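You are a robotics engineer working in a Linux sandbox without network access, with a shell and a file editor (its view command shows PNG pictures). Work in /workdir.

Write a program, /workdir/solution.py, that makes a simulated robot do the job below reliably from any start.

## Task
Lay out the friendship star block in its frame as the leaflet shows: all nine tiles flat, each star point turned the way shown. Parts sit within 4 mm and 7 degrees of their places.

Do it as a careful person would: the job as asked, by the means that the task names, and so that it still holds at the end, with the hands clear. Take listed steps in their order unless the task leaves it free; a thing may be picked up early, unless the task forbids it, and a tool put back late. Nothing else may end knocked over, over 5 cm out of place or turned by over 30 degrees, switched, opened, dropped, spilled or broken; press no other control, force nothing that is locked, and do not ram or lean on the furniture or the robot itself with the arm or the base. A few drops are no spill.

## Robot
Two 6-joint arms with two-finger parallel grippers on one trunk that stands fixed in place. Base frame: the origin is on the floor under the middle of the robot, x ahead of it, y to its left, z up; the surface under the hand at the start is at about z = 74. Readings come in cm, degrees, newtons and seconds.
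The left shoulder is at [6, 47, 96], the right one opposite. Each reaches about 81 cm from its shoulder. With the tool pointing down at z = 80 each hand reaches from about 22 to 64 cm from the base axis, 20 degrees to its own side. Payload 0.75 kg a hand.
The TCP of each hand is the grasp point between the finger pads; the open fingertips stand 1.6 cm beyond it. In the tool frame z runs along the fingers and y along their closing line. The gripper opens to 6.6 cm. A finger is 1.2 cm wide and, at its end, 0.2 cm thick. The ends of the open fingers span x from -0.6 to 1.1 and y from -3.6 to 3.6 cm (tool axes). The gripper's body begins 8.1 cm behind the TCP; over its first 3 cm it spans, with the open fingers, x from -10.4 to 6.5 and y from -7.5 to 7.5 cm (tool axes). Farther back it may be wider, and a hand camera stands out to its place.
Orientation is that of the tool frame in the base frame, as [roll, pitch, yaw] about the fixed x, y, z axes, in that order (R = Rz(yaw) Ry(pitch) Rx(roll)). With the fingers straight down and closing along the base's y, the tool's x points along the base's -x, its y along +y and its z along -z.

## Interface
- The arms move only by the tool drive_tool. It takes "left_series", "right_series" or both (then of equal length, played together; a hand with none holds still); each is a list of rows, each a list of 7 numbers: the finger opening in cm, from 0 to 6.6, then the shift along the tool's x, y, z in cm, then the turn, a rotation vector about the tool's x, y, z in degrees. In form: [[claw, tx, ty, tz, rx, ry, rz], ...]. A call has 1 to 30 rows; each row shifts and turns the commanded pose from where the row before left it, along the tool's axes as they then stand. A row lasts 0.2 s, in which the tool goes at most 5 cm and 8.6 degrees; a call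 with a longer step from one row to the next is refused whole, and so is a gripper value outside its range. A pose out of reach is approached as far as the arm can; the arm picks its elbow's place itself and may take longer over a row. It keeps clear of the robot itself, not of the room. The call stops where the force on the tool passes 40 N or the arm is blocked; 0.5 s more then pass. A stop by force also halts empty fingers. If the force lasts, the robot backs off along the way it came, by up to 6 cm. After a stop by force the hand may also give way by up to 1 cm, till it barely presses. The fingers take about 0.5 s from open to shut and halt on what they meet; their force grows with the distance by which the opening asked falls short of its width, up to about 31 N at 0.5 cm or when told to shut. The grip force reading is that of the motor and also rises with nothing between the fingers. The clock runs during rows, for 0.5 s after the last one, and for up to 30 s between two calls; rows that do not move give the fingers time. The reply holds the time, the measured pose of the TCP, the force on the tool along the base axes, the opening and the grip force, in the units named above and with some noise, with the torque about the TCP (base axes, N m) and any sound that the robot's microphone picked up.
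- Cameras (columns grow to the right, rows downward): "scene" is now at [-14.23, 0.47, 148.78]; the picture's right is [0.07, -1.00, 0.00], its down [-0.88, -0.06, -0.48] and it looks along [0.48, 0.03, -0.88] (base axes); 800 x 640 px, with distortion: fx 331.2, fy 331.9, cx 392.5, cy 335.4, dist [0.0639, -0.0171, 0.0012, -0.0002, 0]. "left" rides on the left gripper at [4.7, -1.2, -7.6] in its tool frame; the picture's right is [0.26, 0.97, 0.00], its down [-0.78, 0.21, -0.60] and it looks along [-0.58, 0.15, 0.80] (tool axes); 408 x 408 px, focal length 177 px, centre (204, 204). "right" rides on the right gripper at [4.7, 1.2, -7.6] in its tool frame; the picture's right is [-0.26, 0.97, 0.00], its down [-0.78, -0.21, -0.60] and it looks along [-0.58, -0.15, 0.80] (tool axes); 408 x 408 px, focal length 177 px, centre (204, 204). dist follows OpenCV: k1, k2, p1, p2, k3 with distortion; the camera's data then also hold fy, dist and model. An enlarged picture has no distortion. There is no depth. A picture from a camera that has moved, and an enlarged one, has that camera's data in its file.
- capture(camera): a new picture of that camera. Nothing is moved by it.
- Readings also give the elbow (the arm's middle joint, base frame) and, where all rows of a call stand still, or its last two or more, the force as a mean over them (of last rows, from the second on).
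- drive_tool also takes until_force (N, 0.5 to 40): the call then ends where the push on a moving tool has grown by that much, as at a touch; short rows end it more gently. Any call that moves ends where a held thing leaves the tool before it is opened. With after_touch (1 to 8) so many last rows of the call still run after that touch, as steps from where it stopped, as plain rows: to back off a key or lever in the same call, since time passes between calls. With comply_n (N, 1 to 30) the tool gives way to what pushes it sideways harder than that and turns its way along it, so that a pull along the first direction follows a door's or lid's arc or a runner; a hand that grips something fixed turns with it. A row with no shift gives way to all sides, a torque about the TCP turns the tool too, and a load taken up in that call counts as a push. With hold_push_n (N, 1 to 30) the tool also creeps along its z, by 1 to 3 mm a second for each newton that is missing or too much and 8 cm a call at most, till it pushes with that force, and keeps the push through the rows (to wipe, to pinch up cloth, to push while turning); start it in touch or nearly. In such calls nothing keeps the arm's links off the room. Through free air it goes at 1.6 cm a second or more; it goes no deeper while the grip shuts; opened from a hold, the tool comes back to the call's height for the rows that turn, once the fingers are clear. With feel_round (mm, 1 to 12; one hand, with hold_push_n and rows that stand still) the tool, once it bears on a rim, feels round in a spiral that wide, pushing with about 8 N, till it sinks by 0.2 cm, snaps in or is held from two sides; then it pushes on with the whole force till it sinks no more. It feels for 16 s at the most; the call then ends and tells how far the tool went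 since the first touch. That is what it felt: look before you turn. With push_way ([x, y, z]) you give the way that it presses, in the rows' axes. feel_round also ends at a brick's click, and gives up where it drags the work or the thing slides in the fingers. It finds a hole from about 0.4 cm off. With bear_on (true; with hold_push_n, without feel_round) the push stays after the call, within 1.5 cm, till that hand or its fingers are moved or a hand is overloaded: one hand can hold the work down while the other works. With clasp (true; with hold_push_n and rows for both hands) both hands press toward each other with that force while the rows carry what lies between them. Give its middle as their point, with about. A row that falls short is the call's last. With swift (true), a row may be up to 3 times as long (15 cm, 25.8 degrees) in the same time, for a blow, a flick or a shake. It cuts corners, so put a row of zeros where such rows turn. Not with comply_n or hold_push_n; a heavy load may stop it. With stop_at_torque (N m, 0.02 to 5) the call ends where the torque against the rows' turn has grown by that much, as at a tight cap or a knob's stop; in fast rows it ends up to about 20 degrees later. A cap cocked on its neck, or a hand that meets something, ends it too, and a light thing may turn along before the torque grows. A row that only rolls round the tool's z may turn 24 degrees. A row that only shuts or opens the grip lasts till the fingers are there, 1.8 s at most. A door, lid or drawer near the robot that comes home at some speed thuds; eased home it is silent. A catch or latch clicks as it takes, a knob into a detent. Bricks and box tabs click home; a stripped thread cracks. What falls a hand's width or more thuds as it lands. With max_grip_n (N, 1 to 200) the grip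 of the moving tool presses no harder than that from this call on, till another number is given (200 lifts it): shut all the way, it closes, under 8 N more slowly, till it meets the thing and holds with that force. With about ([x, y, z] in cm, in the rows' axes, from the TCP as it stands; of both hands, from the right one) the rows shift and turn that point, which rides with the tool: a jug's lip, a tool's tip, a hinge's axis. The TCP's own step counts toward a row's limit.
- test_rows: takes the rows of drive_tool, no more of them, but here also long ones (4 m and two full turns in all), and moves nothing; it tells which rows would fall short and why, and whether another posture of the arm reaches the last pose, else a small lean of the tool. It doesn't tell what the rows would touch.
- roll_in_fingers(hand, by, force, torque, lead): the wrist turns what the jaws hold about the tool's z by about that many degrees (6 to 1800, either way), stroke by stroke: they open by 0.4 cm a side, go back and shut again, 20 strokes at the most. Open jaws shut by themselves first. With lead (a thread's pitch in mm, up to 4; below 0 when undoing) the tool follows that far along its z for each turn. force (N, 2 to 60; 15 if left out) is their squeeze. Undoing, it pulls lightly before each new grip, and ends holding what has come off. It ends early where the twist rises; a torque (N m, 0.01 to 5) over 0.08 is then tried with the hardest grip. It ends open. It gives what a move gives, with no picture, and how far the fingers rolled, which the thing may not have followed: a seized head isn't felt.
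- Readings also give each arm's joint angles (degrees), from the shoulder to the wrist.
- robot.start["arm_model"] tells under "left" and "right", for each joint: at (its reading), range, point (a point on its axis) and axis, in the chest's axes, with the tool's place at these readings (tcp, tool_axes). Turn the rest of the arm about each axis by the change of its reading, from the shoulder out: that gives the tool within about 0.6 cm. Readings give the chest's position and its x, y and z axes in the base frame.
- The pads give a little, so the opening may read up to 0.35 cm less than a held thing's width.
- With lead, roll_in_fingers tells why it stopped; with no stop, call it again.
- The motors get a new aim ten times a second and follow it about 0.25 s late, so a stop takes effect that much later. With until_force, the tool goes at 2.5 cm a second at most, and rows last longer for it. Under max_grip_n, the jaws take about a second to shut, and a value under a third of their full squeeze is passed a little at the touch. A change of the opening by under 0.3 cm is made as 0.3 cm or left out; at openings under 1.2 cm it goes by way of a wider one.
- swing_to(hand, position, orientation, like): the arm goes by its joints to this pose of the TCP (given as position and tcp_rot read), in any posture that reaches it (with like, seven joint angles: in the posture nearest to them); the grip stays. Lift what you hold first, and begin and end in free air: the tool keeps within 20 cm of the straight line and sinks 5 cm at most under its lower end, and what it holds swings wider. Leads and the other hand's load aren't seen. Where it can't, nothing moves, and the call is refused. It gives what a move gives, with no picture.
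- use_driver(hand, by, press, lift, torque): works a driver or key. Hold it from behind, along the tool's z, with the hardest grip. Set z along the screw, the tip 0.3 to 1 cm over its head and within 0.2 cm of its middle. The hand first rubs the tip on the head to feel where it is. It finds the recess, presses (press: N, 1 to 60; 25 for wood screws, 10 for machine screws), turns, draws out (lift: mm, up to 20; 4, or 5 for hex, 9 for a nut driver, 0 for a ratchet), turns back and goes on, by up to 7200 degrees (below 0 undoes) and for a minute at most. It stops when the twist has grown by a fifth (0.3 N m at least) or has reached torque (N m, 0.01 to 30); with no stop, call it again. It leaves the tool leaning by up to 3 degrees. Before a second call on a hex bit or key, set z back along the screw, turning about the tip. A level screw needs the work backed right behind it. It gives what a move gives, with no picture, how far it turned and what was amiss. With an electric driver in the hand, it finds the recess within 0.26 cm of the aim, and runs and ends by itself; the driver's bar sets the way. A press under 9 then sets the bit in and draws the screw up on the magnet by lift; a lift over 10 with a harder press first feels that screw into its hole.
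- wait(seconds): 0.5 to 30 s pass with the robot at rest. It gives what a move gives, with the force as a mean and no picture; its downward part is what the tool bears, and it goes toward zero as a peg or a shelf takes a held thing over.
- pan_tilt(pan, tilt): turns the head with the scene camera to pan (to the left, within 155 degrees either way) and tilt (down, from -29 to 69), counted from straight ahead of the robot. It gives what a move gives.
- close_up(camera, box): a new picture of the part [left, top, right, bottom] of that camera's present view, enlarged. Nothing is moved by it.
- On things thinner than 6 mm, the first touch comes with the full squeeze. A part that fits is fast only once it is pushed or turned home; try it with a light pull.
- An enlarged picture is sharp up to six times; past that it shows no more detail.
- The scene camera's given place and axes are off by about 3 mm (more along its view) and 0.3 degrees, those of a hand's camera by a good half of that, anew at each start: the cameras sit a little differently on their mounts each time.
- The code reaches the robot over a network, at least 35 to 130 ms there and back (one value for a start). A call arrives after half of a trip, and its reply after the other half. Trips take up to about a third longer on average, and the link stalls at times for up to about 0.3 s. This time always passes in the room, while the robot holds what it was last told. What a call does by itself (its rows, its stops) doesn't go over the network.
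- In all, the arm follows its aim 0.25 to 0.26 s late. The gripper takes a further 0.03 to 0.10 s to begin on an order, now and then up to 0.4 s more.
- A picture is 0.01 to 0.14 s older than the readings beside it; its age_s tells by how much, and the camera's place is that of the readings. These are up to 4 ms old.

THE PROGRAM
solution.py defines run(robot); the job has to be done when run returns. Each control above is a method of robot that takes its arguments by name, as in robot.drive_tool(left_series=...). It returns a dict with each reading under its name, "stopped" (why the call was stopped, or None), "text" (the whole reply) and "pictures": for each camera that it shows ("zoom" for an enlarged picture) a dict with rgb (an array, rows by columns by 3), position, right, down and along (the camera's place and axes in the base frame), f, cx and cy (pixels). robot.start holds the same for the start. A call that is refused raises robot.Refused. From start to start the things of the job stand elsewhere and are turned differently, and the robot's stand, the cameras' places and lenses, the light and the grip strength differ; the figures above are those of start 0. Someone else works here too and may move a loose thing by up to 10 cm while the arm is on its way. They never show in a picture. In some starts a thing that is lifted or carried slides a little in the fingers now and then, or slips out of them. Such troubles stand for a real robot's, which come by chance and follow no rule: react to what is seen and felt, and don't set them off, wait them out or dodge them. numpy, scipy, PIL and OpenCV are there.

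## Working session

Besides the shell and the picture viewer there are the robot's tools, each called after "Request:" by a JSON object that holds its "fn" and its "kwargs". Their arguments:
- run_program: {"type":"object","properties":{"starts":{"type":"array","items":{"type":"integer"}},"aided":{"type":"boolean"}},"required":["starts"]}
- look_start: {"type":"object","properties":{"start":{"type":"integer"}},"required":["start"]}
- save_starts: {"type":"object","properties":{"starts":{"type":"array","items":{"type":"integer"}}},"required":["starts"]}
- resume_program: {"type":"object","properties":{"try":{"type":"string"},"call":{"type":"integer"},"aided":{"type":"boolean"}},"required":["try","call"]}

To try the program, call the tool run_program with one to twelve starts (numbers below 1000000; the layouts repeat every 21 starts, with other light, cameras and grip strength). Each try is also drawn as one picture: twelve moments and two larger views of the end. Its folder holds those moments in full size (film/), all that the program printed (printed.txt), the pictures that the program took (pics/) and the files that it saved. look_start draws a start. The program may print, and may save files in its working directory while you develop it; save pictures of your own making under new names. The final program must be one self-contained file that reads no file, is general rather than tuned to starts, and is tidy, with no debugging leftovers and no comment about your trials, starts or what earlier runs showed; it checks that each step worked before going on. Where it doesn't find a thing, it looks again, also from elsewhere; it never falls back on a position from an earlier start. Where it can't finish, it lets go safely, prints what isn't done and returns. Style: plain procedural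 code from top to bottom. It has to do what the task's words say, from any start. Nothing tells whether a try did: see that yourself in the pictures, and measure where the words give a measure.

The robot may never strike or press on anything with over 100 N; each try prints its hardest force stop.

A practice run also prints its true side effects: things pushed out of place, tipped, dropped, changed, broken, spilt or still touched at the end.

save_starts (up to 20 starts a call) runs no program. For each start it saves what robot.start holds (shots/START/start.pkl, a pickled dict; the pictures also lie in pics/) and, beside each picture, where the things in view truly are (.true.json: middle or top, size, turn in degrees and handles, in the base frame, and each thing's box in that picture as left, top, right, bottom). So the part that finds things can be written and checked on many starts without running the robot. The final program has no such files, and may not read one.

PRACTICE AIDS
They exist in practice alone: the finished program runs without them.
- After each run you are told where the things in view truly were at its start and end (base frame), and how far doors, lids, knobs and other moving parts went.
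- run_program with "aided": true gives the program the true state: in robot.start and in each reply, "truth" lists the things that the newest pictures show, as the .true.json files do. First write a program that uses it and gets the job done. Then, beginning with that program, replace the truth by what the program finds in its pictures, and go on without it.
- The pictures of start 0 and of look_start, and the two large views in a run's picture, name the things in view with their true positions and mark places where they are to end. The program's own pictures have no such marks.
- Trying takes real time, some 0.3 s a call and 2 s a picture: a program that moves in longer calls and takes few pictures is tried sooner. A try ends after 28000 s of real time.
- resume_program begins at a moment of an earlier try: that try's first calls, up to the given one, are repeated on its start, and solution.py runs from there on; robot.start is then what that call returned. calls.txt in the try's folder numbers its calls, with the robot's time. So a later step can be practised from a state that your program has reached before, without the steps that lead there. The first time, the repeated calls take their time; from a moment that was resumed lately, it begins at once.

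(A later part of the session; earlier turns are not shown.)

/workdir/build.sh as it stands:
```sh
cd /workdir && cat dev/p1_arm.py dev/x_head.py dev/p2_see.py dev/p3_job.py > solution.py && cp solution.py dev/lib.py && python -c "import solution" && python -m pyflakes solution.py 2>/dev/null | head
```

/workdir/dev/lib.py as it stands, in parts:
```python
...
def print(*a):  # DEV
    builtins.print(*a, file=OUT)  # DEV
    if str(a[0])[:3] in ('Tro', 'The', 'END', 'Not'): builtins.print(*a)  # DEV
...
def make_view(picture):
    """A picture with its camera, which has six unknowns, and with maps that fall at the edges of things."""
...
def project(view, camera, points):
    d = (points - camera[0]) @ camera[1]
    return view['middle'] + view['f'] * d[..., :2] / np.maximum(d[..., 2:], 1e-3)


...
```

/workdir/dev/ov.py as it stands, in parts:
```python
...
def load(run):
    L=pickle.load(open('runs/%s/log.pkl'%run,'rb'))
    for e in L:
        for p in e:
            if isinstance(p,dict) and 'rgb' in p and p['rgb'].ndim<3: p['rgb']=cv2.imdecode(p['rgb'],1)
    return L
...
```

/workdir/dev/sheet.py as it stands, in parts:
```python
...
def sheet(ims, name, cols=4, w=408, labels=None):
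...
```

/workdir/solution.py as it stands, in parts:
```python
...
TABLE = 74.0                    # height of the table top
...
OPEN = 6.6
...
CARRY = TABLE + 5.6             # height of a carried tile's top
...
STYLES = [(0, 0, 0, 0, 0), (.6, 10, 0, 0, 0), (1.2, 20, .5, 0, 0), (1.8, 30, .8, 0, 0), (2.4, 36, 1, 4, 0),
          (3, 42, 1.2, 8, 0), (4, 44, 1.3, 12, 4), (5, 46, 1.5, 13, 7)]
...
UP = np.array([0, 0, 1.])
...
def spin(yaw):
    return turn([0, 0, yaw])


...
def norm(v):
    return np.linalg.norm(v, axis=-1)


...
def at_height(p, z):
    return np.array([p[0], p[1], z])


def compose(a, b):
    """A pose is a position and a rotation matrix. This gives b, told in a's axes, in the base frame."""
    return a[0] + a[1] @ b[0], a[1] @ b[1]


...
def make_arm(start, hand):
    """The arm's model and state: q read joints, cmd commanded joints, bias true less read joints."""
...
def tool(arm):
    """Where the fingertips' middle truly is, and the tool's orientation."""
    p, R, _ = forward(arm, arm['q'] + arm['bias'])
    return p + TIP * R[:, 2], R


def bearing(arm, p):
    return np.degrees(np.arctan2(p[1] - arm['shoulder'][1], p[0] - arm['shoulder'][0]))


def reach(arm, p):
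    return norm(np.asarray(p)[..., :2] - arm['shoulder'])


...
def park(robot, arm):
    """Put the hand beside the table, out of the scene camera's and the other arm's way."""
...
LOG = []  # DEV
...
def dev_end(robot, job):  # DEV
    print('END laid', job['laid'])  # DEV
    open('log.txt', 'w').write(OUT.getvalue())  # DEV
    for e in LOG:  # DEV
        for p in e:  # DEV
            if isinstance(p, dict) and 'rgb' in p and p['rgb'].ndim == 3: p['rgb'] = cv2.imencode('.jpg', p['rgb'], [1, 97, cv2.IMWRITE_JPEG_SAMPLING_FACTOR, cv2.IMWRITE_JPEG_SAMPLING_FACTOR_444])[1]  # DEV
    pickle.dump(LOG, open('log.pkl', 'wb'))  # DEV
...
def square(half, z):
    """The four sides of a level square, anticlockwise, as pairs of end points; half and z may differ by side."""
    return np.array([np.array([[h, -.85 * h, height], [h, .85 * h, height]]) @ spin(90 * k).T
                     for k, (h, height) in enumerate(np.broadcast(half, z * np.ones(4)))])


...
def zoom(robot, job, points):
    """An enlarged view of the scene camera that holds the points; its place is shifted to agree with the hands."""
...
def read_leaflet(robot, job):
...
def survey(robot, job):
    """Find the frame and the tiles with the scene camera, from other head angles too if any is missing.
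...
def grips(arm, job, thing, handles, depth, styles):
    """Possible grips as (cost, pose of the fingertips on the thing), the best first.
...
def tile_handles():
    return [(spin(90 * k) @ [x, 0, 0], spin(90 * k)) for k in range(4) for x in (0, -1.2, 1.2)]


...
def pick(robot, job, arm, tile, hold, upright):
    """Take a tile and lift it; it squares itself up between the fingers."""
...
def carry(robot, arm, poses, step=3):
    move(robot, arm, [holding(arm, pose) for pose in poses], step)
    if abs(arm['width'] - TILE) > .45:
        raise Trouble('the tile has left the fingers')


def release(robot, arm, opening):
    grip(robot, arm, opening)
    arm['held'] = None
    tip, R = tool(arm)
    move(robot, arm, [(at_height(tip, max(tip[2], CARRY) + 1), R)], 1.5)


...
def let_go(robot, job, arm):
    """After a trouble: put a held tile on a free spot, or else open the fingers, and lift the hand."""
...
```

```bash
cd /workdir && sed -n 420,900p dev/p3_job.py
```

```text
    job['untouched'] = []
    print('push back', way, axis)  # DEV
    push(robot, job, arm, .6 * UP - ahead * (OUTER + 1.8), ahead * (min(abs(way[axis]), 11) + 2.3), OPEN, .3)


def nudge_for(job, tile):
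    """Where and how to push a tile that rides on the rim so that it drops in, or None if it lies otherwise."""
    p, R = relative(job['frame'], tile['pose'])
    axis = np.argmax(-R[:2, 2] * np.sign(p[:2]) * (abs(p[:2]) > PACKED - .6))
    ahead = -np.eye(3)[axis] * np.sign(p[axis])
    if R[:, 2] @ ahead > .04 and PACKED - .6 < abs(p[axis]) < PACKED + 2.5 and abs(wrap(yaw_of(R), 90)) < 12:
        return at_height(p - ahead * (TILE / 2 + 1.7), RIM + .35), ahead * (abs(p[axis]) - PACKED + 2.1)


# ---------------------------------------------------------------- laying the block

def make_slots(arm, twist):
    """The nine places in the leaflet's order, far row first, each row from the arm's side on."""
    return [dict(index=np.array([i, j]), at=TILE * np.array([1 - i, (1 - j) * arm['side'], 0]),
                 kind=('centre', 'point', 'corner')[(i != 1) + (j != 1)],
                 yaw=90 * round(np.arctan2((1 - j) * arm['side'], 1 - i) / np.pi * 2) + 135 * twist - 45)
            for i in range(3) for j in range(3)]


def belongs(frame, tile, slot, within):
    p, R = relative(frame, tile['pose'])
    return (tile['kind'] == slot['kind'] and abs(p - slot['at'])[:2].max() < within
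            and abs(wrap(yaw_of(R) - slot['yaw'], 360 if slot['kind'] == 'point' else 90)) < 12)


def choose_grip(arm, job, tile, slot):
    """A shallow grip from straight above and the tile's yaw in the frame, such that the wrist reaches both."""
    options = []
    for cost, hold in grips(arm, job, tile, tile_handles()[::3], DEPTH, STYLES[:1]):
        for yaw in [slot['yaw']] if slot['kind'] == 'point' else range(0, 360, 90):
            there = compose(compose(job['frame'], (slot['at'] + 3 * UP, spin(yaw))), hold)
            if reachable(arm, there):
                options.append((cost + abs(wrap(yaw_of(there[1] @ down(0)) - job['yaw'])) / 90, hold, yaw))
    return min(options, key=lambda option: option[0])[1:] if options else None


def lay(robot, job, arm, tile, slot, slots, hold, yaw):
    """Lay a tile: come down clear of its neighbours, slide it against them just over the rim, and let it in.

    Places here count toward the far side and toward the arm's side; heights are those over the frame's floor."""
    inward = np.array([1, arm['side']])
    snug = PACKED - TILE * slot['index']
    aim = snug + np.array([-.35, .1, .35])[slot['index']]
    high, low = np.minimum(aim + .55 * (slot['index'] == 0), snug), np.full(2, -np.inf)
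    closing, hemmed = abs(spin(yaw) @ hold[1])[:2, 1].argmax(), False
    for other in slots:
        apart = other['index'] - slot['index']
        if other['tile'] is not None and abs(apart).max() == 1:
            at = local(job['frame'], other['tile']['pose'][0])[:2] * inward
            high = np.where(apart == -1, np.minimum(high, at - TILE), high)
            low = np.where((apart == 1) & (apart[::-1] == 0), at + TILE, low)
            hemmed |= apart[1 - closing] == 0
    entry = np.maximum(high - .6, (high + low) / 2)
    frame = frame_of(job)

    def pose(at, height):
        return compose(frame['pose'], (np.r_[at * inward, FLOOR + THICK + height], spin(yaw)))

    def check(ways):
        view = look(robot, arm)
        return see_held(arm, view), see(arm, view, frame, ways)

    print('lay', slot['index'], tile['kind'], tile['pose'][0], 'entry', entry - snug, hemmed)  # DEV
    pick(robot, job, arm, tile, hold, .16)
    frame['tiles'] = job['untouched']
    dev_drop(robot, job, arm, slot, slots)  # DEV
    seen = np.zeros(2, bool)
    for shift in LOOK_FROM:
        carry(robot, arm, [pose(np.minimum(entry, [0, 9]) * .7 + shift[:2], 5.5 + shift[2])])
        seen |= check(min)
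        if seen.all():
            break
    if not seen[1]:
        doubt(job, frame)
    for attempt in range(3):
        depth = -arm['held'][0][2]
        clear = max(depth + .25, .92)
        carry(robot, arm, [pose(entry, 3.8)], 1.5)
        lower(robot, arm, holding(arm, pose(entry, clear + .1)), .35, .22)
        carry(robot, arm, [pose(aim, clear), pose(aim, depth + .12 if hemmed else max(depth - .7, 0))], .25)
        check(max)
        p = local(frame['pose'], compose(tool(arm), arm['held'])[0])
        off = p[:2] * inward - snug
        print('   slid', off, 'height %.2f depth %.2f' % (p[2] - FLOOR - THICK, depth), 'tilt', turn_vector(relative(pose(aim, 0), compose(tool(arm), arm['held']))[1]))  # DEV
        short, over = off < np.where(slot['index'] == 2, -.4, -.8), (off > .1) & (slot['index'] == 0)
        if not (short | over).any():
            return release(robot, arm, TILE + .6)
        aim = aim + .25 * short - .25 * over
        carry(robot, arm, [pose(entry, clear + .3)], .5)
    raise Trouble('the tile does not slide into its place')


def next_step(robot, job):
    """Do the one thing that the table calls for. Returns True when nothing is left to do."""
    frame, tiles = job['frame'], job['tiles']
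    if not any(t['rest'] == 'floor' for t in tiles) or job['arm'] is None:
        job['arm'] = min(job['arms'], key=lambda a: reach(a, frame[0]))
    arm = job['arm']
    slots = make_slots(arm, job['twist'])
    for slot in slots:
        slot['tile'] = next((t for t in tiles if t['rest'] == 'floor' and belongs(frame, t, slot, 1.6)), None)
    empty = [slot for slot in slots if slot['tile'] is None]
    loose = [t for t in tiles if all(t is not slot['tile'] for slot in slots)]
    job['laid'] = 9 - len(empty)
    if not empty:
        if job['home'] is None or norm(frame[0] - job['home'] - job['shift']) < 3:
            return True
        return push_frame_back(robot, job, arm)
    for tile in loose:
        if tile['rest'] == 'askew' and job['nudges'] < 3 and nudge_for(job, tile):
            job['nudges'] += 1
            print('nudge', *nudge_for(job, tile))  # DEV
            return push(robot, job, arm, *nudge_for(job, tile), 2.5, .18)
    job['nudges'] = 0
    if not workable(arm, frame, 1.2):
        path, blocking = frame_path(job, arm)
        if blocking:
            return shift_tile(robot, job, blocking[0], path)
        return pull_frame(robot, job, arm, path)
    for tile in sorted(loose, key=lambda t: -t['pose'][0][2]):
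        if tile['rest'] != 'table' or min(reach(a, tile['pose'][0]) for a in job['arms']) > REACH:
            return shift_tile(robot, job, tile, [frame])
    fitting = sorted((t for t in loose if t['kind'] == empty[0]['kind']), key=lambda t: reach(arm, t['pose'][0]))
    near = [t for t in fitting if reach(arm, t['pose'][0]) <= REACH]
    for tile in reversed(near):
        choice = choose_grip(arm, job, tile, empty[0])
        if choice:
            return lay(robot, job, arm, tile, empty[0], slots, *choice)
    if near:
        return shift_tile(robot, job, near[0], [frame])
    spot = free_spot(job, fitting[0], job['arms'], [frame])
    if spot is not None:
        return shift_tile(robot, job, fitting[0], [frame], spot)
    handover = np.array([28, -4 * arm['side'], TABLE]), np.eye(3)
    blocking = min((t for t in loose if t is not fitting[0]), key=lambda t: norm(t['pose'][0] - handover[0]))
    return shift_tile(robot, job, blocking, [frame, handover])


def let_go(robot, job, arm):
    """After a trouble: put a held tile on a free spot, or else open the fingers, and lift the hand."""
    if arm['held'] is not None and abs(arm['width'] - TILE) < .45:
        spot = free_spot(job, dict(pose=compose(tool(arm), arm['held'])), [arm], [job['frame']])
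        set_down(robot, arm, arm['taken_at'] if spot is None else spot)
    elif tool(arm)[0][2] < CARRY or arm['held'] is not None:
        release(robot, arm, min(arm['width'] + 1, OPEN))


def run(robot):
    job = dict(arms=[make_arm(robot.start, hand) for hand in ('left', 'right')], arm=None, twist=None, home=None,
               yaw=0, shift=np.zeros(3), missed=np.zeros(3), untouched=[], laid=0, nudges=0)
    done, troubles = False, 0
    for _ in range(STEPS):
        try:
            for arm in job['arms']:
                let_go(robot, job, arm)
                park(robot, arm)
            job['twist'] = job['twist'] or read_leaflet(robot, job)
            survey(robot, job)
            done = next_step(robot, job)
        except (Trouble, robot.Refused) as trouble:
            print('Trouble:', trouble)
            troubles += 1
        if done or troubles > TROUBLES:
            break
    for arm in job['arms']:
        try:
            let_go(robot, job, arm)
            park(robot, arm)
        except (Trouble, robot.Refused) as trouble:
            print('The %s hand is not parked: %s' % (arm['hand'], trouble))
    if done:
        print('The block is laid: all nine tiles lie flat in the frame as the leaflet shows.')
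    elif job['laid'] == 9:
        print('Not done: the block is laid, but the frame is not back where it stood.')
    else:
        print('Not done: %d of the nine tiles are not in their places.' % (9 - job['laid']))
    dev_end(robot, job)  # DEV
```

```bash
cd /workdir && ls runs 2>/dev/null | tail -30; ls; ls runs/015_* | head -30; cat dev/ov.py; cat dev/t25.py; cat dev/t26.py
```

```text
010_start1
010_start3
010_start8
010_start9
011_start0
011_start3
012_start0
012_start3
013_start1
013_start15
013_start16
013_start17
013_start2
013_start3
013_start4
013_start5
013_start6
013_start7
013_start8
013_start9
014_start17
015_start1
015_start10
015_start11
015_start12
015_start13
015_start17
016_start1
016_start12
016_start15
build.sh
dev
pics
runs
shots
solution.py
start0
tmp
v.png
runs/015_start1:
calls.txt
film
film.png
log.pkl
log.txt
pics
printed.txt
solution.py

runs/015_start10:
calls.txt
film
film.png
log.pkl
log.txt
pics
printed.txt
solution.py

runs/015_start11:
calls.txt
film
film.png
log.pkl
log.txt
pics
printed.txt
solution.py

import sys, pickle, cv2, numpy as np
sys.path.insert(0,'dev')
import importlib, subprocess
subprocess.run('cat dev/p1_arm.py dev/x_head.py dev/p2_see.py dev/p3_job.py > dev/lib.py',shell=True)
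import lib
from lib import *
from builtins import print
from sheet import sheet
def load(run):
    L=pickle.load(open('runs/%s/log.pkl'%run,'rb'))
    for e in L:
        for p in e:
            if isinstance(p,dict) and 'rgb' in p and p['rgb'].ndim<3: p['rgb']=cv2.imdecode(p['rgb'],1)
    return L
def looks(L):
    out=[]
    for i,e in enumerate(L):
        if e[0]=='look' and i+1<len(L) and L[i+1][0]=='see': out.append((e[1],e[2],L[i+1][1]))
    return out
def draw(im,view,cam,segs,pose,col,s=2):
    for a,b in segs:
        P=np.linspace(a,b,30)@pose[1].T+pose[0]
        for u,v in project(view,cam,P):
            if abs(u)<3000 and abs(v)<3000: cv2.circle(im,(int((u+.5)*s),int((v+.5)*s)),1,col,-1)
def up(pic,s=2):
    return cv2.resize(pic['rgb'],None,fx=s,fy=s,interpolation=cv2.INTER_CUBIC)
from ov import *
from multiprocessing import Pool
def one(run):
    L=load(run); Z=[e[1] for e in L if e[0]=='zoom'][1:]
    out=[]; yaw=0
    for k in list(range(0,len(Z)//2))[-14::3]:
        w,n=make_view(Z[2*k]),make_view(Z[2*k+1])
        rough=find_frame(w,(50,0),(24,36),np.arange(-45,45,3)); fr=find_frame(n,rough[0],(1,1),[yaw_of(rough[1])])
        T=find_tiles(n,fr,fr[0]+2.4*UP,(13,13),.7)
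        out.append(' '.join('%s%s%.1f'%(str(t['kind'])[:2],t['rest'][0],t['dbg'][4]-76.4) for t in T if t['light']>170))
    return run+'\n'+'\n'.join(out)
with Pool(4) as p:
    for r in p.map(one,['013_start%d'%s for s in (1,2,3,4,6,7,15,16)]): print(r)
from ov import *
ims=[];lab=[]
for r in sys.argv[1:]:
    L=load(r); Z=[e[1] for e in L if e[0]=='zoom']
    ims.append(Z[-2]['rgb'][150:500]); lab.append(r)
sheet(ims,'/tmp/a.png',2,800,lab)
```

View /workdir/start0/pics/000_scene.png

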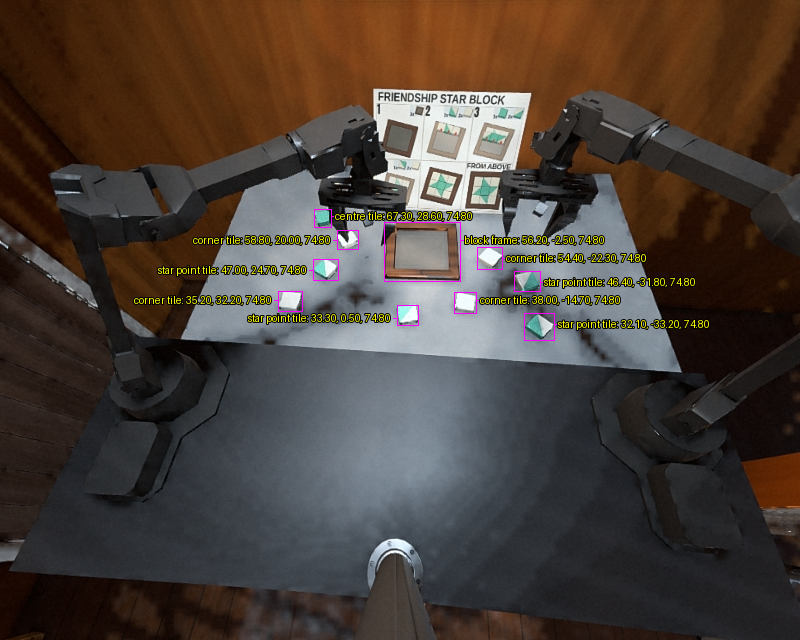

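```bash
cd /workdir && for s in 1 10 11 12 13 17; do echo "== $s"; grep -n -E "^(DROP|settled)" runs/015_start$s/log.txt | awk '!seen[$2 $3 $4]++' | cut -c1-170 | head -14; done; cat dev/sheet.py
```

```text
== 1
50:DROP (np.int64(0), np.int64(0)) [ 38.   -39.32  75.6 ] [38.1, -39.9, 76.1] 17.0 24 shift [ 0.85 -0.06  0.  ]
54:settled corner askew [ 37.68 -39.18  77.  ] [ 6.4  -7.15  0.  ] 7.9 score 0.79
81:DROP (np.int64(0), np.int64(1)) [ 32.66 -26.25  75.6 ] [32.1, -25.8, 76.0] 65.0 26 shift [ 1.06 -0.3   0.  ]
85:settled point askew [ 32.08 -25.52  76.65] [-10.06 -17.35  -0.  ] -22.8 score 0.75
112:DROP (np.int64(0), np.int64(2)) [ 35.01 -31.87  75.6 ] [35.4, -32.1, 76.2] 73.0 29 shift [ 1.26 -0.48  0.  ]
151:DROP (np.int64(1), np.int64(0)) [ 42.69 -16.01  76.4 ] [42.1, -15.7, 76.9] 52.0 26 shift [ 1.28 -0.46  0.  ]
195:DROP (np.int64(1), np.int64(1)) [ 46.44 -19.78  76.4 ] [46.0, -19.8, 77.2] 64.0 0 shift [ 1.22 -0.49  0.  ]
199:settled centre askew [ 46.48 -19.83  78.  ] [ 0.42 -0.51 -0.  ] -25.2 score 1.00
229:DROP (np.int64(1), np.int64(2)) [ 40.65 -11.46  76.4 ] [40.4, -11.7, 77.2] 56.0 0 shift [ 1.   -0.45  0.  ]
264:DROP (np.int64(2), np.int64(0)) [ 47.57 -17.03  76.4 ] [47.4, -17.3, 77.2] 45.0 0 shift [ 1.01 -0.45  0.  ]
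301:DROP (np.int64(2), np.int64(1)) [41.65 -8.39 76.4 ] [41.5, -8.8, 77.2] 10.0 0 shift [ 0.97 -0.41  0.  ]
305:settled point askew [41.74 -8.76 78.  ] [0. 0. 0.] 9.8 score 0.95
352:DROP (np.int64(2), np.int64(2)) [41.09 -5.76 76.4 ] [41.1, -6.1, 77.2] 88.0 0 shift [ 0.9  -0.46  0.  ]
356:settled corner askew [41.19 -6.06 78.05] [ 0.78 -1.26 -0.  ] -2.0 score 0.99
== 10
57:DROP (np.int64(0), np.int64(0)) [ 49.34 -30.22  75.6 ] [49.8, -29.3, 76.0] 8.0 29 shift [-0.05  0.58  0.  ]
61:settled corner askew [ 49.43 -29.21  76.25] [-12.8   -8.21   0.  ] 14.7 score 0.76
== 11
34:DROP (np.int64(0), np.int64(0)) [25.39 15.61 75.6 ] [25.2, 15.3, 76.4] 50.0 0 shift [0.22 0.37 0.  ]
38:settled corner askew [25.03 15.58 77.2 ] [0. 0. 0.] -40.1 score 1.00
63:DROP (np.int64(0), np.int64(1)) [40.76 37.56 75.6 ] [40.8, 37.4, 76.1] 74.0 25 shift [0.4  0.34 0.  ]
67:settled point askew [40.46 37.34 77.1 ] [-4.7  -9.41 -0.  ] -7.1 score 0.77
78:settled point askew [42.51 30.27 76.2 ] [ -4.91 -11.66   0.  ] 3.3 score 0.63
98:settled point table [45.35 30.68 75.6 ] [0. 0. 0.] 5.0 score 1.00
113:settled point floor [49.84 15.74 76.4 ] [0. 0. 0.] -4.8 score 1.00
119:DROP (np.int64(0), np.int64(2)) [48.27 22.97 76.4 ] [48.2, 22.6, 77.2] 87.0 0 shift [0.64 0.42 0.  ]
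123:settled corner askew [48.59 22.86 78.  ] [ 0.49 -0.77 -0.  ] -3.5 score 0.98
132:settled corner table [54.21 34.03 75.6 ] [0. 0. 0.] 9.8 score 1.00
147:settled corner floor [49.48 10.82 76.4 ] [0. 0. 0.] -4.5 score 1.00
158:settled corner askew [73.56 -6.63 76.1 ] [-1.74 11.68 -0.  ] -3.7 score 0.70
214:settled corner askew [73.7  -6.64 76.05] [-2.06 11.1   0.  ] -3.6 score 0.71
220:settled None table [74.63 -9.59 75.6 ] [0. 0. 0.] -5.2 score 0.72
== 12
43:DROP (np.int64(0), np.int64(0)) [ 41.37 -31.64  75.6 ] [40.9, -31.5, 76.4] 14.0 0 shift [0.53 0.28 0.  ]
47:settled corner askew [ 40.87 -31.59  77.2 ] [0. 0. 0.] 14.0 score 0.99
73:settled point askew [ 35.7 -42.3  77.2] [0. 0. 0.] 30.8 score 1.00
99:DROP (np.int64(0), np.int64(2)) [43.45 -9.61 76.4 ] [42.8, -9.6, 77.2] 10.0 0 shift [0.89 0.29 0.  ]
== 13
52:DROP (np.int64(0), np.int64(0)) [ 39.94 -34.59  75.6 ] [39.5, -34.7, 75.9] 1.0 29 shift [ 0.28 -0.71  0.  ]
61:settled corner askew [ 75.72 -19.03  76.1 ] [-2.22 11.18 -0.  ] -9.3 score 0.71
== 17
54:settled corner askew [ 43.7  -13.83  76.8 ] [ 8.58  1.54 -0.  ] 35.4 score 0.99
79:DROP (np.int64(0), np.int64(1)) [ 53.63 -26.04  76.4 ] [53.5, -25.9, 77.2] 12.0 0 shift [ 0.53 -0.42  0.  ]
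83:settled point askew [ 54.47 -26.27  77.2 ] [ 0.16 -0.05 -0.  ] 12.6 score 1.00
106:DROP (np.int64(0), np.int64(2)) [ 40.17 -32.97  75.6 ] [39.9, -32.6, 76.2] 43.0 27 shift [ 0.48 -0.59  0.  ]
import numpy as np, cv2
def sheet(ims, name, cols=4, w=408, labels=None):
    out=[]
    for i,im in enumerate(ims):
        im=np.ascontiguousarray(im); h=int(round(im.shape[0]*w/im.shape[1]))
        im=cv2.resize(im,(w,h),interpolation=cv2.INTER_AREA if w<im.shape[1] else cv2.INTER_CUBIC)
        if labels: cv2.putText(im,str(labels[i]),(4,16),0,.5,(255,255,0),1,cv2.LINE_AA)
        out.append(im)
    H=max(i.shape[0] for i in out); out=[np.pad(i,((0,H-i.shape[0]),(0,0),(0,0))) for i in out]
    while len(out)%cols: out.append(out[0]*0)
    cv2.imwrite(name,np.vstack([np.hstack(out[i:i+cols]) for i in range(0,len(out),cols)])[...,::-1])
```

```bash
cd /workdir && cat > dev/t30.py <<'EOF'
from ov import *
import re
cases=[]
for s in (1,10,11,12,13,17):
    run='015_start%d'%s
    L=load(run); Z=[e[1] for e in L if e[0]=='zoom']
    n=0
    for line in open('runs/%s/log.txt'%run):
        if line.startswith('survey'): n+=1
        if line.startswith('DROP'):
            m=re.search(r'\] \[([^\]]*)\] ([\d.]+) (\d+) shift',line)
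            c=np.array(eval(m.group(1))); 
            if 2+2*n<len(Z): cases.append(dict(run=run,n=n,c=c,yaw=float(m.group(2)),tilt=int(m.group(3)),wide=Z[1+2*n],near=Z[2+2*n]))
pickle.dump(cases,open('dev/drops.pkl','wb'))
ims=[];lab=[]
for c in cases:
    if c['tilt']>5:
        v=make_view(c['wide']); u=project(v,v['camera'](np.zeros(6)),c['c']).astype(int)
        ims.append(c['wide']['rgb'][max(u[1]-45,0):u[1]+45,max(u[0]-45,0):u[0]+45]); lab.append('%s %d t%d'%(c['run'][4:],c['n'],c['tilt']))
        print(c['wide']['f'],c['near']['f'],c['wide']['rgb'].shape)
sheet(ims,'/tmp/a.png',4,300,lab)
EOF
python dev/t30.py
```

```text
547.4 1965.5 (640, 800, 3)
531.8 1869.6 (640, 800, 3)
531.8 1869.6 (640, 800, 3)
531.8 1881.2 (640, 800, 3)
546.9 2020.7 (640, 800, 3)
533.2 1875.5 (640, 800, 3)
546.7 1971.0 (640, 800, 3)
534.0 1994.7 (640, 800, 3)
```

View /tmp/a.png

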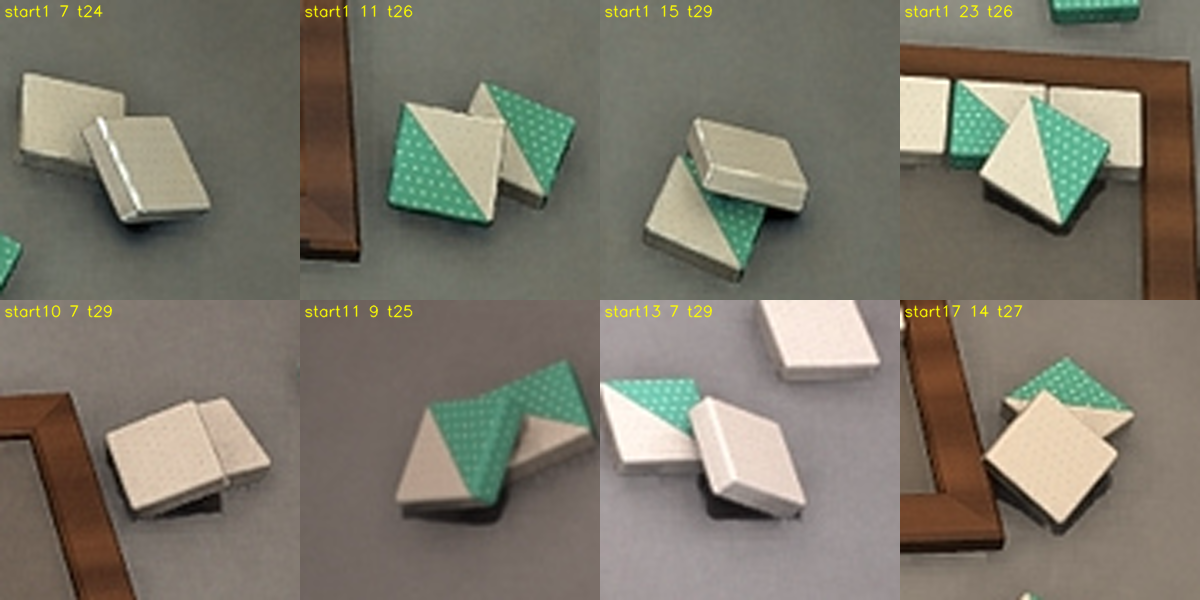

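```bash
cd /workdir && sh build.sh && cat >> solution.py <<'EOF'


def run(robot):
    job = dict(arms=[make_arm(robot.start, hand) for hand in ('left', 'right')], arm=None, twist=None, home=None,
               yaw=0, shift=np.zeros(3), missed=np.zeros(3), untouched=[], laid=0, nudges=0)
    for arm in job['arms']:
        park(robot, arm)
    read_leaflet(robot, job)
    survey(robot, job)
    rng = np.random.default_rng(int(job['frame'][0][0] * 1000))
    used, cases = [], []
    for k in range(5):
        try:
            fresh = [t for t in job['tiles'] if all(t is not u for u in used)]
            pairs = [(a, t, u) for a in job['arms'] for t in fresh for u in fresh if t is not u and reach(a, t['pose'][0]) < 57 and reach(a, u['pose'][0]) < 54]
            if pairs:
                arm, t, u = pairs[rng.integers(len(pairs))]
                p = u['pose'][0] + spin(rng.uniform(0, 360)) @ [rng.uniform(2.4, 4.4), 0, 0]
                used += [t, u]
            else:
                pairs = [(a, t) for a in job['arms'] for t in fresh if reach(a, t['pose'][0]) < 57]
                if not pairs: break
                arm, t = pairs[0]
                ps = [job['frame'][0] + job['frame'][1] @ spin(90 * i) @ [rng.uniform(10.5, 12.3), rng.uniform(-9, 9), 0] for i in range(4)]
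                p = min(ps, key=lambda p: reach(arm, p)); used += [t]
            pick(robot, job, arm, t, grips(arm, job, t, tile_handles(), 1, STYLES)[0][1], .25)
            now = compose(tool(arm), arm['held'])
            carry(robot, arm, [(at_height(p, CARRY + 1), spin(bearing(arm, p) - bearing(arm, now[0]) + rng.uniform(-20, 20)) @ now[1])])
            release(robot, arm, OPEN)
            park(robot, arm)
            n = len(LOG)
            zoom(robot, job, [[x, y, TABLE] for x in (22, 80) for y in (-60, 60)])
            zoom(robot, job, square(17, 0).reshape(-1, 3) + job['frame'][0])
            zoom(robot, job, square(13, 0).reshape(-1, 3) + at_height(p, 76))
            tr = robot.capture(camera='scene').get('truth')
            tr = tr['things'] if isinstance(tr, dict) else tr
            LOG.append(('case', [e[1] for e in LOG[n:]], tr, p, job['shift'].copy(), job['frame'], [dict(x) for x in job['untouched']], t['kind']))
            tt = min([x for x in tr if 'tile' in x['name']], key=lambda x: norm(np.array(x['centre']) - at_height(p, 79)))
            t['pose'] = np.array(tt['centre']) + .8 * UP, spin(tt['yaw'])
        except (Trouble, robot.Refused, IndexError) as e:
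            print('Trouble', e)
            for arm in job['arms']:
                let_go(robot, job, arm); park(robot, arm)
    dev_end(robot, job)
EOF
```

```text
(no output)
```

Request:
{"fn": "run_program", "kwargs": {"starts": [0,2,3,4,5,8,9,10,11,13,14,18], "aided": true}}

```text
start 0: the program ran to its end; ended at 78 s after 72 calls; force stops 0; side effects: none; picture: runs/017_start0/film.png
truly, at the start (base frame, cm): block frame middle [56.2, -2.5, 74.8], turned -88.0 degrees; corner tile middle [58.8, 20.0, 74.8], turned 31.0 degrees; star point tile middle [32.1, -33.2, 74.8], turned -131.0 degrees; corner tile middle [54.4, -22.3, 74.8], turned 53.0 degrees; star point tile middle [33.3, 0.5, 74.8], turned -167.0 degrees; centre tile middle [67.3, 28.6, 74.8], turned -65.0 degrees; star point tile middle [46.4, -31.8, 74.8], turned 19.0 degrees; corner tile middle [38.0, -14.7, 74.8], turned -99.0 degrees; star point tile middle [47.0, 24.7, 74.8], turned -121.0 degrees; corner tile middle [35.2, 32.2, 74.8], turned 87.0 degrees
truly, at the end (base frame, cm): block frame middle [56.2, -2.5, 74.8], turned -88.0 degrees; corner tile middle [58.8, 20.0, 74.8], turned 31.0 degrees; star point tile middle [49.9, -35.0, 75.7], turned -148.0 degrees; corner tile middle [28.4, -1.6, 75.6], turned 83.0 degrees; star point tile middle [33.3, 0.6, 74.8], turned -166.0 degrees; centre tile middle [67.3, 28.6, 74.8], turned -65.0 degrees; star point tile middle [46.4, -31.8, 74.8], turned 19.0 degrees; corner tile middle [53.1, -15.6, 75.7], turned -130.0 degrees; star point tile middle [46.8, 32.6, 74.8], turned -64.0 degrees; corner tile middle [43.2, 30.9, 75.9], turned 148.0 degrees
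END laid 0

start 2: the program ran to its end; ended at 58 s after 55 calls; force stops 0; side effects: none; picture: runs/017_start2/film.png
truly, at the start (base frame, cm): block frame middle [46.9, -9.8, 74.8], turned 95.0 degrees; corner tile middle [53.9, 31.2, 74.8], turned 13.0 degrees; star point tile middle [64.1, -11.1, 74.8], turned 154.0 degrees; corner tile middle [60.7, -30.6, 74.8], turned -145.0 degrees; star point tile middle [64.0, 16.4, 74.8], turned 47.0 degrees; centre tile middle [54.8, 7.7, 74.8], turned -82.0 degrees; star point tile middle [48.1, -29.1, 74.8], turned 93.0 degrees; corner tile middle [44.8, -41.6, 74.8], turned 26.0 degrees; star point tile middle [34.9, 18.3, 74.8], turned 14.0 degrees; corner tile middle [44.0, 32.3, 74.8], turned -70.0 degrees
truly, at the end (base frame, cm): block frame middle [46.9, -9.8, 74.8], turned 95.0 degrees; corner tile middle [34.3, -5.6, 75.8], turned -28.0 degrees; star point tile middle [64.1, -11.1, 74.8], turned 154.0 degrees; corner tile middle [60.7, -30.6, 74.8], turned -145.0 degrees; star point tile middle [64.0, 16.4, 74.8], turned 47.0 degrees; centre tile middle [54.8, 7.7, 74.8], turned -82.0 degrees; star point tile middle [48.1, -29.1, 74.8], turned 93.0 degrees; corner tile middle [50.6, -32.1, 76.1], turned 21.0 degrees; star point tile middle [34.9, 18.3, 74.8], turned 14.0 degrees; corner tile middle [38.8, 20.0, 75.8], turned -94.0 degrees
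END laid 0

start 3: the program ran to its end; ended at 79 s after 69 calls; force stops 0; side effects: none; picture: runs/017_start3/film.png
truly, at the start (base frame, cm): block frame middle [47.8, -4.5, 74.8], turned -89.0 degrees; corner tile middle [49.0, 14.6, 74.8], turned 80.0 degrees; star point tile middle [37.3, -25.0, 74.8], turned -168.0 degrees; corner tile middle [34.3, -36.0, 74.8], turned -66.0 degrees; star point tile middle [55.5, 23.1, 74.8], turned -4.0 degrees; centre tile middle [28.7, 25.3, 74.8], turned 99.0 degrees; star point tile middle [52.9, -34.0, 74.8], turned -1.0 degrees; corner tile middle [60.7, -28.0, 74.8], turned 48.0 degrees; star point tile middle [39.4, 21.6, 74.8], turned 0.0 degrees; corner tile middle [65.1, 27.9, 74.8], turned -19.0 degrees
truly, at the end (base frame, cm): block frame middle [47.8, -4.5, 74.8], turned -89.0 degrees; corner tile middle [49.0, 14.6, 74.8], turned 79.0 degrees; star point tile middle [37.3, -25.0, 74.8], turned -168.0 degrees; corner tile middle [35.7, -21.1, 75.8], turned -37.0 degrees; star point tile middle [45.0, 14.7, 75.7], turned -10.0 degrees; centre tile middle [39.2, 17.3, 75.7], turned 85.0 degrees; star point tile middle [35.2, 1.0, 75.7], turned 30.0 degrees; corner tile middle [60.7, -28.0, 74.8], turned 48.0 degrees; star point tile middle [39.4, 21.6, 74.8], turned 0.0 degrees; corner tile middle [65.1, 27.9, 74.8], turned -19.0 degrees
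END laid 0

start 4: the program ran to its end; ended at 87 s after 79 calls; force stops 0; side effects: none; picture: runs/017_start4/film.png
truly, at the start (base frame, cm): block frame middle [55.8, -2.2, 74.8], turned 177.0 degrees; corner tile middle [48.6, 14.9, 74.8], turned 169.0 degrees; star point tile middle [37.8, -24.5, 74.8], turned -165.0 degrees; corner tile middle [54.5, -22.0, 74.8], turned -176.0 degrees; star point tile middle [57.9, 27.4, 74.8], turned 99.0 degrees; centre tile middle [60.9, 15.6, 74.8], turned 97.0 degrees; star point tile middle [60.3, -43.3, 74.8], turned 123.0 degrees; corner tile middle [55.4, -31.5, 74.8], turned -121.0 degrees; star point tile middle [36.9, 27.3, 74.8], turned -167.0 degrees; corner tile middle [44.9, 26.1, 74.8], turned 5.0 degrees
truly, at the end (base frame, cm): block frame middle [55.8, -2.2, 74.8], turned 177.0 degrees; corner tile middle [48.6, 14.9, 74.8], turned 169.0 degrees; star point tile middle [37.8, -24.5, 74.8], turned -165.0 degrees; corner tile middle [50.5, -17.1, 74.8], turned -173.0 degrees; star point tile middle [43.4, 24.2, 76.4], turned 101.0 degrees; centre tile middle [60.9, 15.6, 74.8], turned 97.0 degrees; star point tile middle [56.1, -14.7, 75.9], turned 150.0 degrees; corner tile middle [37.2, -21.0, 76.0], turned -111.0 degrees; star point tile middle [46.9, 19.4, 75.8], turned -158.0 degrees; corner tile middle [45.0, 26.2, 74.8], turned 5.0 degrees
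Trouble the corner is not where it was seen
END laid 0

start 5: the program ran to its end; ended at 75 s after 70 calls; force stops 0; side effects: none; picture: runs/017_start5/film.png
truly, at the start (base frame, cm): block frame middle [56.0, 1.1, 74.8], turned -97.0 degrees; corner tile middle [57.0, 33.3, 74.8], turned 173.0 degrees; star point tile middle [55.2, -17.0, 74.8], turned 159.0 degrees; corner tile middle [58.8, -28.2, 74.8], turned 157.0 degrees; star point tile middle [53.4, 24.1, 74.8], turned 128.0 degrees; centre tile middle [39.4, 25.7, 74.8], turned -113.0 degrees; star point tile middle [44.6, -25.4, 74.8], turned 96.0 degrees; corner tile middle [68.1, -22.3, 74.8], turned 1.0 degrees; star point tile middle [68.7, 30.6, 74.8], turned -20.0 degrees; corner tile middle [35.8, 37.6, 74.8], turned 144.0 degrees
truly, at the end (base frame, cm): block frame middle [56.0, 1.1, 74.8], turned -97.0 degrees; corner tile middle [57.0, 33.3, 74.8], turned 173.0 degrees; star point tile middle [44.6, -20.8, 75.7], turned 165.0 degrees; corner tile middle [48.3, -9.9, 75.9], turned -164.0 degrees; star point tile middle [53.4, 24.1, 74.8], turned 128.0 degrees; centre tile middle [53.0, 19.4, 75.8], turned -119.0 degrees; star point tile middle [44.6, -25.4, 74.8], turned 96.0 degrees; corner tile middle [68.1, -22.3, 74.8], turned 1.0 degrees; star point tile middle [68.7, 30.6, 74.8], turned -20.0 degrees; corner tile middle [53.2, 34.5, 75.9], turned 126.0 degrees
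END laid 0

start 8: the program ran to its end; ended at 61 s after 57 calls; force stops 0; side effects: none; picture: runs/017_start8/film.png
truly, at the start (base frame, cm): block frame middle [40.9, -6.8, 74.8], turned -12.0 degrees; corner tile middle [62.7, 24.7, 74.8], turned 117.0 degrees; star point tile middle [66.3, -39.5, 74.8], turned -89.0 degrees; corner tile middle [55.5, -34.4, 74.8], turned 167.0 degrees; star point tile middle [27.1, 9.8, 74.8], turned 89.0 degrees; centre tile middle [42.2, 12.4, 74.8], turned -91.0 degrees; star point tile middle [27.0, -29.7, 74.8], turned 103.0 degrees; corner tile middle [58.5, -23.0, 74.8], turned 80.0 degrees; star point tile middle [49.1, 23.0, 74.8], turned 12.0 degrees; corner tile middle [59.9, 9.6, 74.8], turned -26.0 degrees; star block leaflet middle [80.7, -9.4, 87.3], turned -88.0 degrees
truly, at the end (base frame, cm): block frame middle [40.9, -6.8, 74.8], turned -12.0 degrees; corner tile middle [62.7, 24.7, 74.8], turned 117.0 degrees; star point tile middle [66.3, -39.5, 74.8], turned -89.0 degrees; corner tile middle [32.1, -29.2, 75.6], turned 170.0 degrees; star point tile middle [27.1, 9.7, 74.8], turned 89.0 degrees; centre tile middle [23.7, 10.7, 76.0], turned -119.0 degrees; star point tile middle [27.0, -29.7, 74.8], turned 102.0 degrees; corner tile middle [58.5, -23.0, 74.8], turned 80.0 degrees; star point tile middle [41.7, 5.4, 75.8], turned 5.0 degrees; corner tile middle [59.9, 9.6, 74.8], turned -26.0 degrees
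END laid 0

start 9: the program ran to its end; ended at 41 s after 38 calls; force stops 0; side effects: none; picture: runs/017_start9/film.png
truly, at the start (base frame, cm): block frame middle [43.3, -1.6, 74.8], turned -178.0 degrees; corner tile middle [53.1, 25.2, 74.8], turned 78.0 degrees; star point tile middle [33.1, -20.8, 74.8], turned -157.0 degrees; corner tile middle [67.1, -29.1, 74.8], turned 180.0 degrees; star point tile middle [70.5, 23.0, 74.8], turned -56.0 degrees; centre tile middle [60.1, 10.3, 74.8], turned -109.0 degrees; star point tile middle [44.2, -34.3, 74.8], turned 91.0 degrees; corner tile middle [58.2, -18.7, 74.8], turned -152.0 degrees; star point tile middle [36.6, 19.1, 74.8], turned -109.0 degrees; corner tile middle [61.7, -1.0, 74.8], turned -139.0 degrees
truly, at the end (base frame, cm): block frame middle [43.3, -1.6, 74.8], turned -178.0 degrees; corner tile middle [33.5, 19.7, 76.1], turned 42.0 degrees; star point tile middle [42.9, -38.1, 75.8], turned -180.0 degrees; corner tile middle [67.1, -29.1, 74.8], turned 180.0 degrees; star point tile middle [70.5, 23.0, 74.8], turned -56.0 degrees; centre tile middle [60.1, 10.3, 74.8], turned -109.0 degrees; star point tile middle [44.1, -34.2, 74.8], turned 91.0 degrees; corner tile middle [58.2, -18.7, 74.8], turned -152.0 degrees; star point tile middle [36.6, 19.1, 74.8], turned -110.0 degrees; corner tile middle [61.7, -1.0, 74.8], turned -139.0 degrees
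END laid 0

start 10: the program ran to its end; ended at 73 s after 69 calls; force stops 0; side effects: none; picture: runs/017_start10/film.png
truly, at the start (base frame, cm): block frame middle [53.1, -5.8, 74.8], turned -83.0 degrees; corner tile middle [35.6, 11.7, 74.8], turned -123.0 degrees; star point tile middle [56.7, -42.2, 74.8], turned -64.0 degrees; corner tile middle [51.7, -32.1, 74.8], turned 17.0 degrees; star point tile middle [45.0, 17.5, 74.8], turned -138.0 degrees; centre tile middle [56.6, 16.3, 74.8], turned -19.0 degrees; star point tile middle [31.5, -18.7, 74.8], turned -158.0 degrees; corner tile middle [66.1, -32.4, 74.8], turned 177.0 degrees; star point tile middle [40.6, 34.6, 74.8], turned -164.0 degrees; corner tile middle [65.8, 26.7, 74.8], turned -85.0 degrees; star block leaflet middle [80.2, -6.4, 87.3], turned -93.0 degrees
truly, at the end (base frame, cm): block frame middle [53.1, -5.8, 74.8], turned -83.0 degrees; corner tile middle [41.8, 38.7, 75.9], turned -98.0 degrees; star point tile middle [42.2, -14.6, 75.8], turned -28.0 degrees; corner tile middle [27.6, -18.6, 76.0], turned 63.0 degrees; star point tile middle [52.7, 9.1, 74.8], turned -143.0 degrees; centre tile middle [56.6, 16.3, 74.8], turned -19.0 degrees; star point tile middle [31.5, -18.7, 74.8], turned -158.0 degrees; corner tile middle [66.1, -32.4, 74.8], turned 177.0 degrees; star point tile middle [40.6, 34.6, 74.8], turned -164.0 degrees; corner tile middle [65.8, 26.7, 74.8], turned -85.0 degrees
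END laid 0

start 11: the program ran to its end; ended at 99 s after 87 calls; force stops 0; side effects: none; picture: runs/017_start11/film.png
truly, at the start (base frame, cm): block frame middle [54.9, 2.2, 74.8], turned -93.0 degrees; corner tile middle [54.4, 34.4, 74.8], turned 89.0 degrees; star point tile middle [56.1, -31.5, 74.8], turned -55.0 degrees; corner tile middle [46.7, -29.7, 74.8], turned 121.0 degrees; star point tile middle [50.0, 23.6, 74.8], turned 104.0 degrees; centre tile middle [31.5, 1.9, 74.8], turned -175.0 degrees; star point tile middle [44.0, -18.0, 74.8], turned 2.0 degrees; corner tile middle [52.6, -18.6, 74.8], turned 17.0 degrees; star point tile middle [35.1, 10.6, 74.8], turned 103.0 degrees; corner tile middle [59.8, 19.4, 74.8], turned 113.0 degrees
truly, at the end (base frame, cm): block frame middle [54.9, 2.2, 74.8], turned -93.0 degrees; corner tile middle [54.4, 34.4, 74.8], turned 89.0 degrees; star point tile middle [44.8, -27.1, 76.0], turned -52.0 degrees; corner tile middle [46.7, -29.8, 74.8], turned 121.0 degrees; star point tile middle [47.2, 14.5, 75.8], turned 95.0 degrees; centre tile middle [41.5, -22.3, 75.8], turned 136.0 degrees; star point tile middle [44.0, -18.0, 74.8], turned 2.0 degrees; corner tile middle [40.6, 2.2, 74.8], turned 38.0 degrees; star point tile middle [50.9, 35.8, 76.0], turned 120.0 degrees; corner tile middle [59.8, 19.4, 74.8], turned 113.0 degrees
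END laid 0

start 13: the program ran to its end; ended at 65 s after 58 calls; force stops 0; side effects: none; picture: runs/017_start13/film.png
truly, at the start (base frame, cm): block frame middle [57.4, -0.8, 74.8], turned -88.0 degrees; corner tile middle [32.1, 29.8, 74.8], turned -110.0 degrees; star point tile middle [42.7, -25.0, 74.8], turned 100.0 degrees; corner tile middle [54.1, -26.5, 74.8], turned -114.0 degrees; star point tile middle [29.8, -5.4, 74.8], turned 141.0 degrees; centre tile middle [60.2, 22.9, 74.8], turned 11.0 degrees; star point tile middle [65.7, -19.6, 74.8], turned 0.0 degrees; corner tile middle [48.1, -40.8, 74.8], turned -178.0 degrees; star point tile middle [37.4, 11.3, 74.8], turned -71.0 degrees; corner tile middle [62.7, 32.0, 74.8], turned 57.0 degrees
truly, at the end (base frame, cm): block frame middle [57.4, -0.8, 74.8], turned -88.0 degrees; corner tile middle [32.1, 29.8, 74.8], turned -110.0 degrees; star point tile middle [42.6, -25.0, 74.8], turned 99.0 degrees; corner tile middle [46.3, -43.9, 76.2], turned -140.0 degrees; star point tile middle [46.4, -24.0, 75.8], turned 105.0 degrees; centre tile middle [60.2, 22.9, 74.8], turned 11.0 degrees; star point tile middle [65.7, -19.6, 74.8], turned 0.0 degrees; corner tile middle [48.1, -40.8, 74.8], turned -178.0 degrees; star point tile middle [34.2, 29.6, 76.4], turned -70.0 degrees; corner tile middle [62.7, 32.0, 74.8], turned 57.0 degrees
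END laid 0

start 14: the program ran to its end; ended at 77 s after 71 calls; force stops 0; side effects: none; picture: runs/017_start14/film.png
truly, at the start (base frame, cm): block frame middle [53.6, -8.7, 74.8], turned 1.0 degrees; corner tile middle [37.9, 12.7, 74.8], turned 8.0 degrees; star point tile middle [32.6, -15.4, 74.8], turned 20.0 degrees; corner tile middle [29.1, -32.0, 74.8], turned -104.0 degrees; star point tile middle [39.1, 29.6, 74.8], turned 11.0 degrees; centre tile middle [47.8, 30.9, 74.8], turned 61.0 degrees; star point tile middle [57.7, -24.9, 74.8], turned -135.0 degrees; corner tile middle [45.8, -37.8, 74.8], turned 115.0 degrees; star point tile middle [61.0, 8.7, 74.8], turned 57.0 degrees; corner tile middle [63.3, 24.3, 74.8], turned -111.0 degrees
truly, at the end (base frame, cm): block frame middle [53.6, -8.7, 74.8], turned 1.0 degrees; corner tile middle [48.3, 4.7, 74.8], turned 5.0 degrees; star point tile middle [31.4, -29.6, 76.1], turned 12.0 degrees; corner tile middle [29.0, -32.3, 74.8], turned -103.0 degrees; star point tile middle [39.1, 29.6, 74.8], turned 11.0 degrees; centre tile middle [35.9, 29.1, 76.1], turned 32.0 degrees; star point tile middle [45.5, -34.1, 76.0], turned -140.0 degrees; corner tile middle [45.8, -37.8, 74.8], turned 115.0 degrees; star point tile middle [61.0, 8.7, 74.8], turned 57.0 degrees; corner tile middle [63.3, 24.3, 74.8], turned -111.0 degrees
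END laid 0

start 18: the program ran to its end; ended at 76 s after 68 calls; force stops 0; side effects: none; picture: runs/017_start18/film.png
truly, at the start (base frame, cm): block frame middle [57.4, -8.2, 74.8], turned -94.0 degrees; corner tile middle [52.8, 13.5, 74.8], turned 135.0 degrees; star point tile middle [46.3, -36.8, 74.8], turned -121.0 degrees; corner tile middle [58.5, -38.9, 74.8], turned -162.0 degrees; star point tile middle [44.0, 16.9, 74.8], turned 41.0 degrees; centre tile middle [39.0, 1.9, 74.8], turned -39.0 degrees; star point tile middle [64.6, -26.6, 74.8], turned -177.0 degrees; corner tile middle [34.3, -12.2, 74.8], turned -12.0 degrees; star point tile middle [46.0, 29.7, 74.8], turned -30.0 degrees; corner tile middle [61.5, 12.5, 74.8], turned -27.0 degrees
truly, at the end (base frame, cm): block frame middle [57.4, -8.2, 74.8], turned -94.0 degrees; corner tile middle [52.8, 13.5, 74.8], turned 135.0 degrees; star point tile middle [50.3, -19.0, 75.9], turned -94.0 degrees; corner tile middle [58.4, -38.8, 74.8], turned -161.0 degrees; star point tile middle [44.0, 16.9, 74.8], turned 40.0 degrees; centre tile middle [41.7, 18.9, 76.2], turned -4.0 degrees; star point tile middle [64.6, -26.6, 74.8], turned -177.0 degrees; corner tile middle [58.5, -37.0, 76.4], turned -52.0 degrees; star point tile middle [44.9, 1.2, 75.6], turned -62.0 degrees; corner tile middle [61.5, 12.5, 74.8], turned -27.0 degrees
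END laid 0
```

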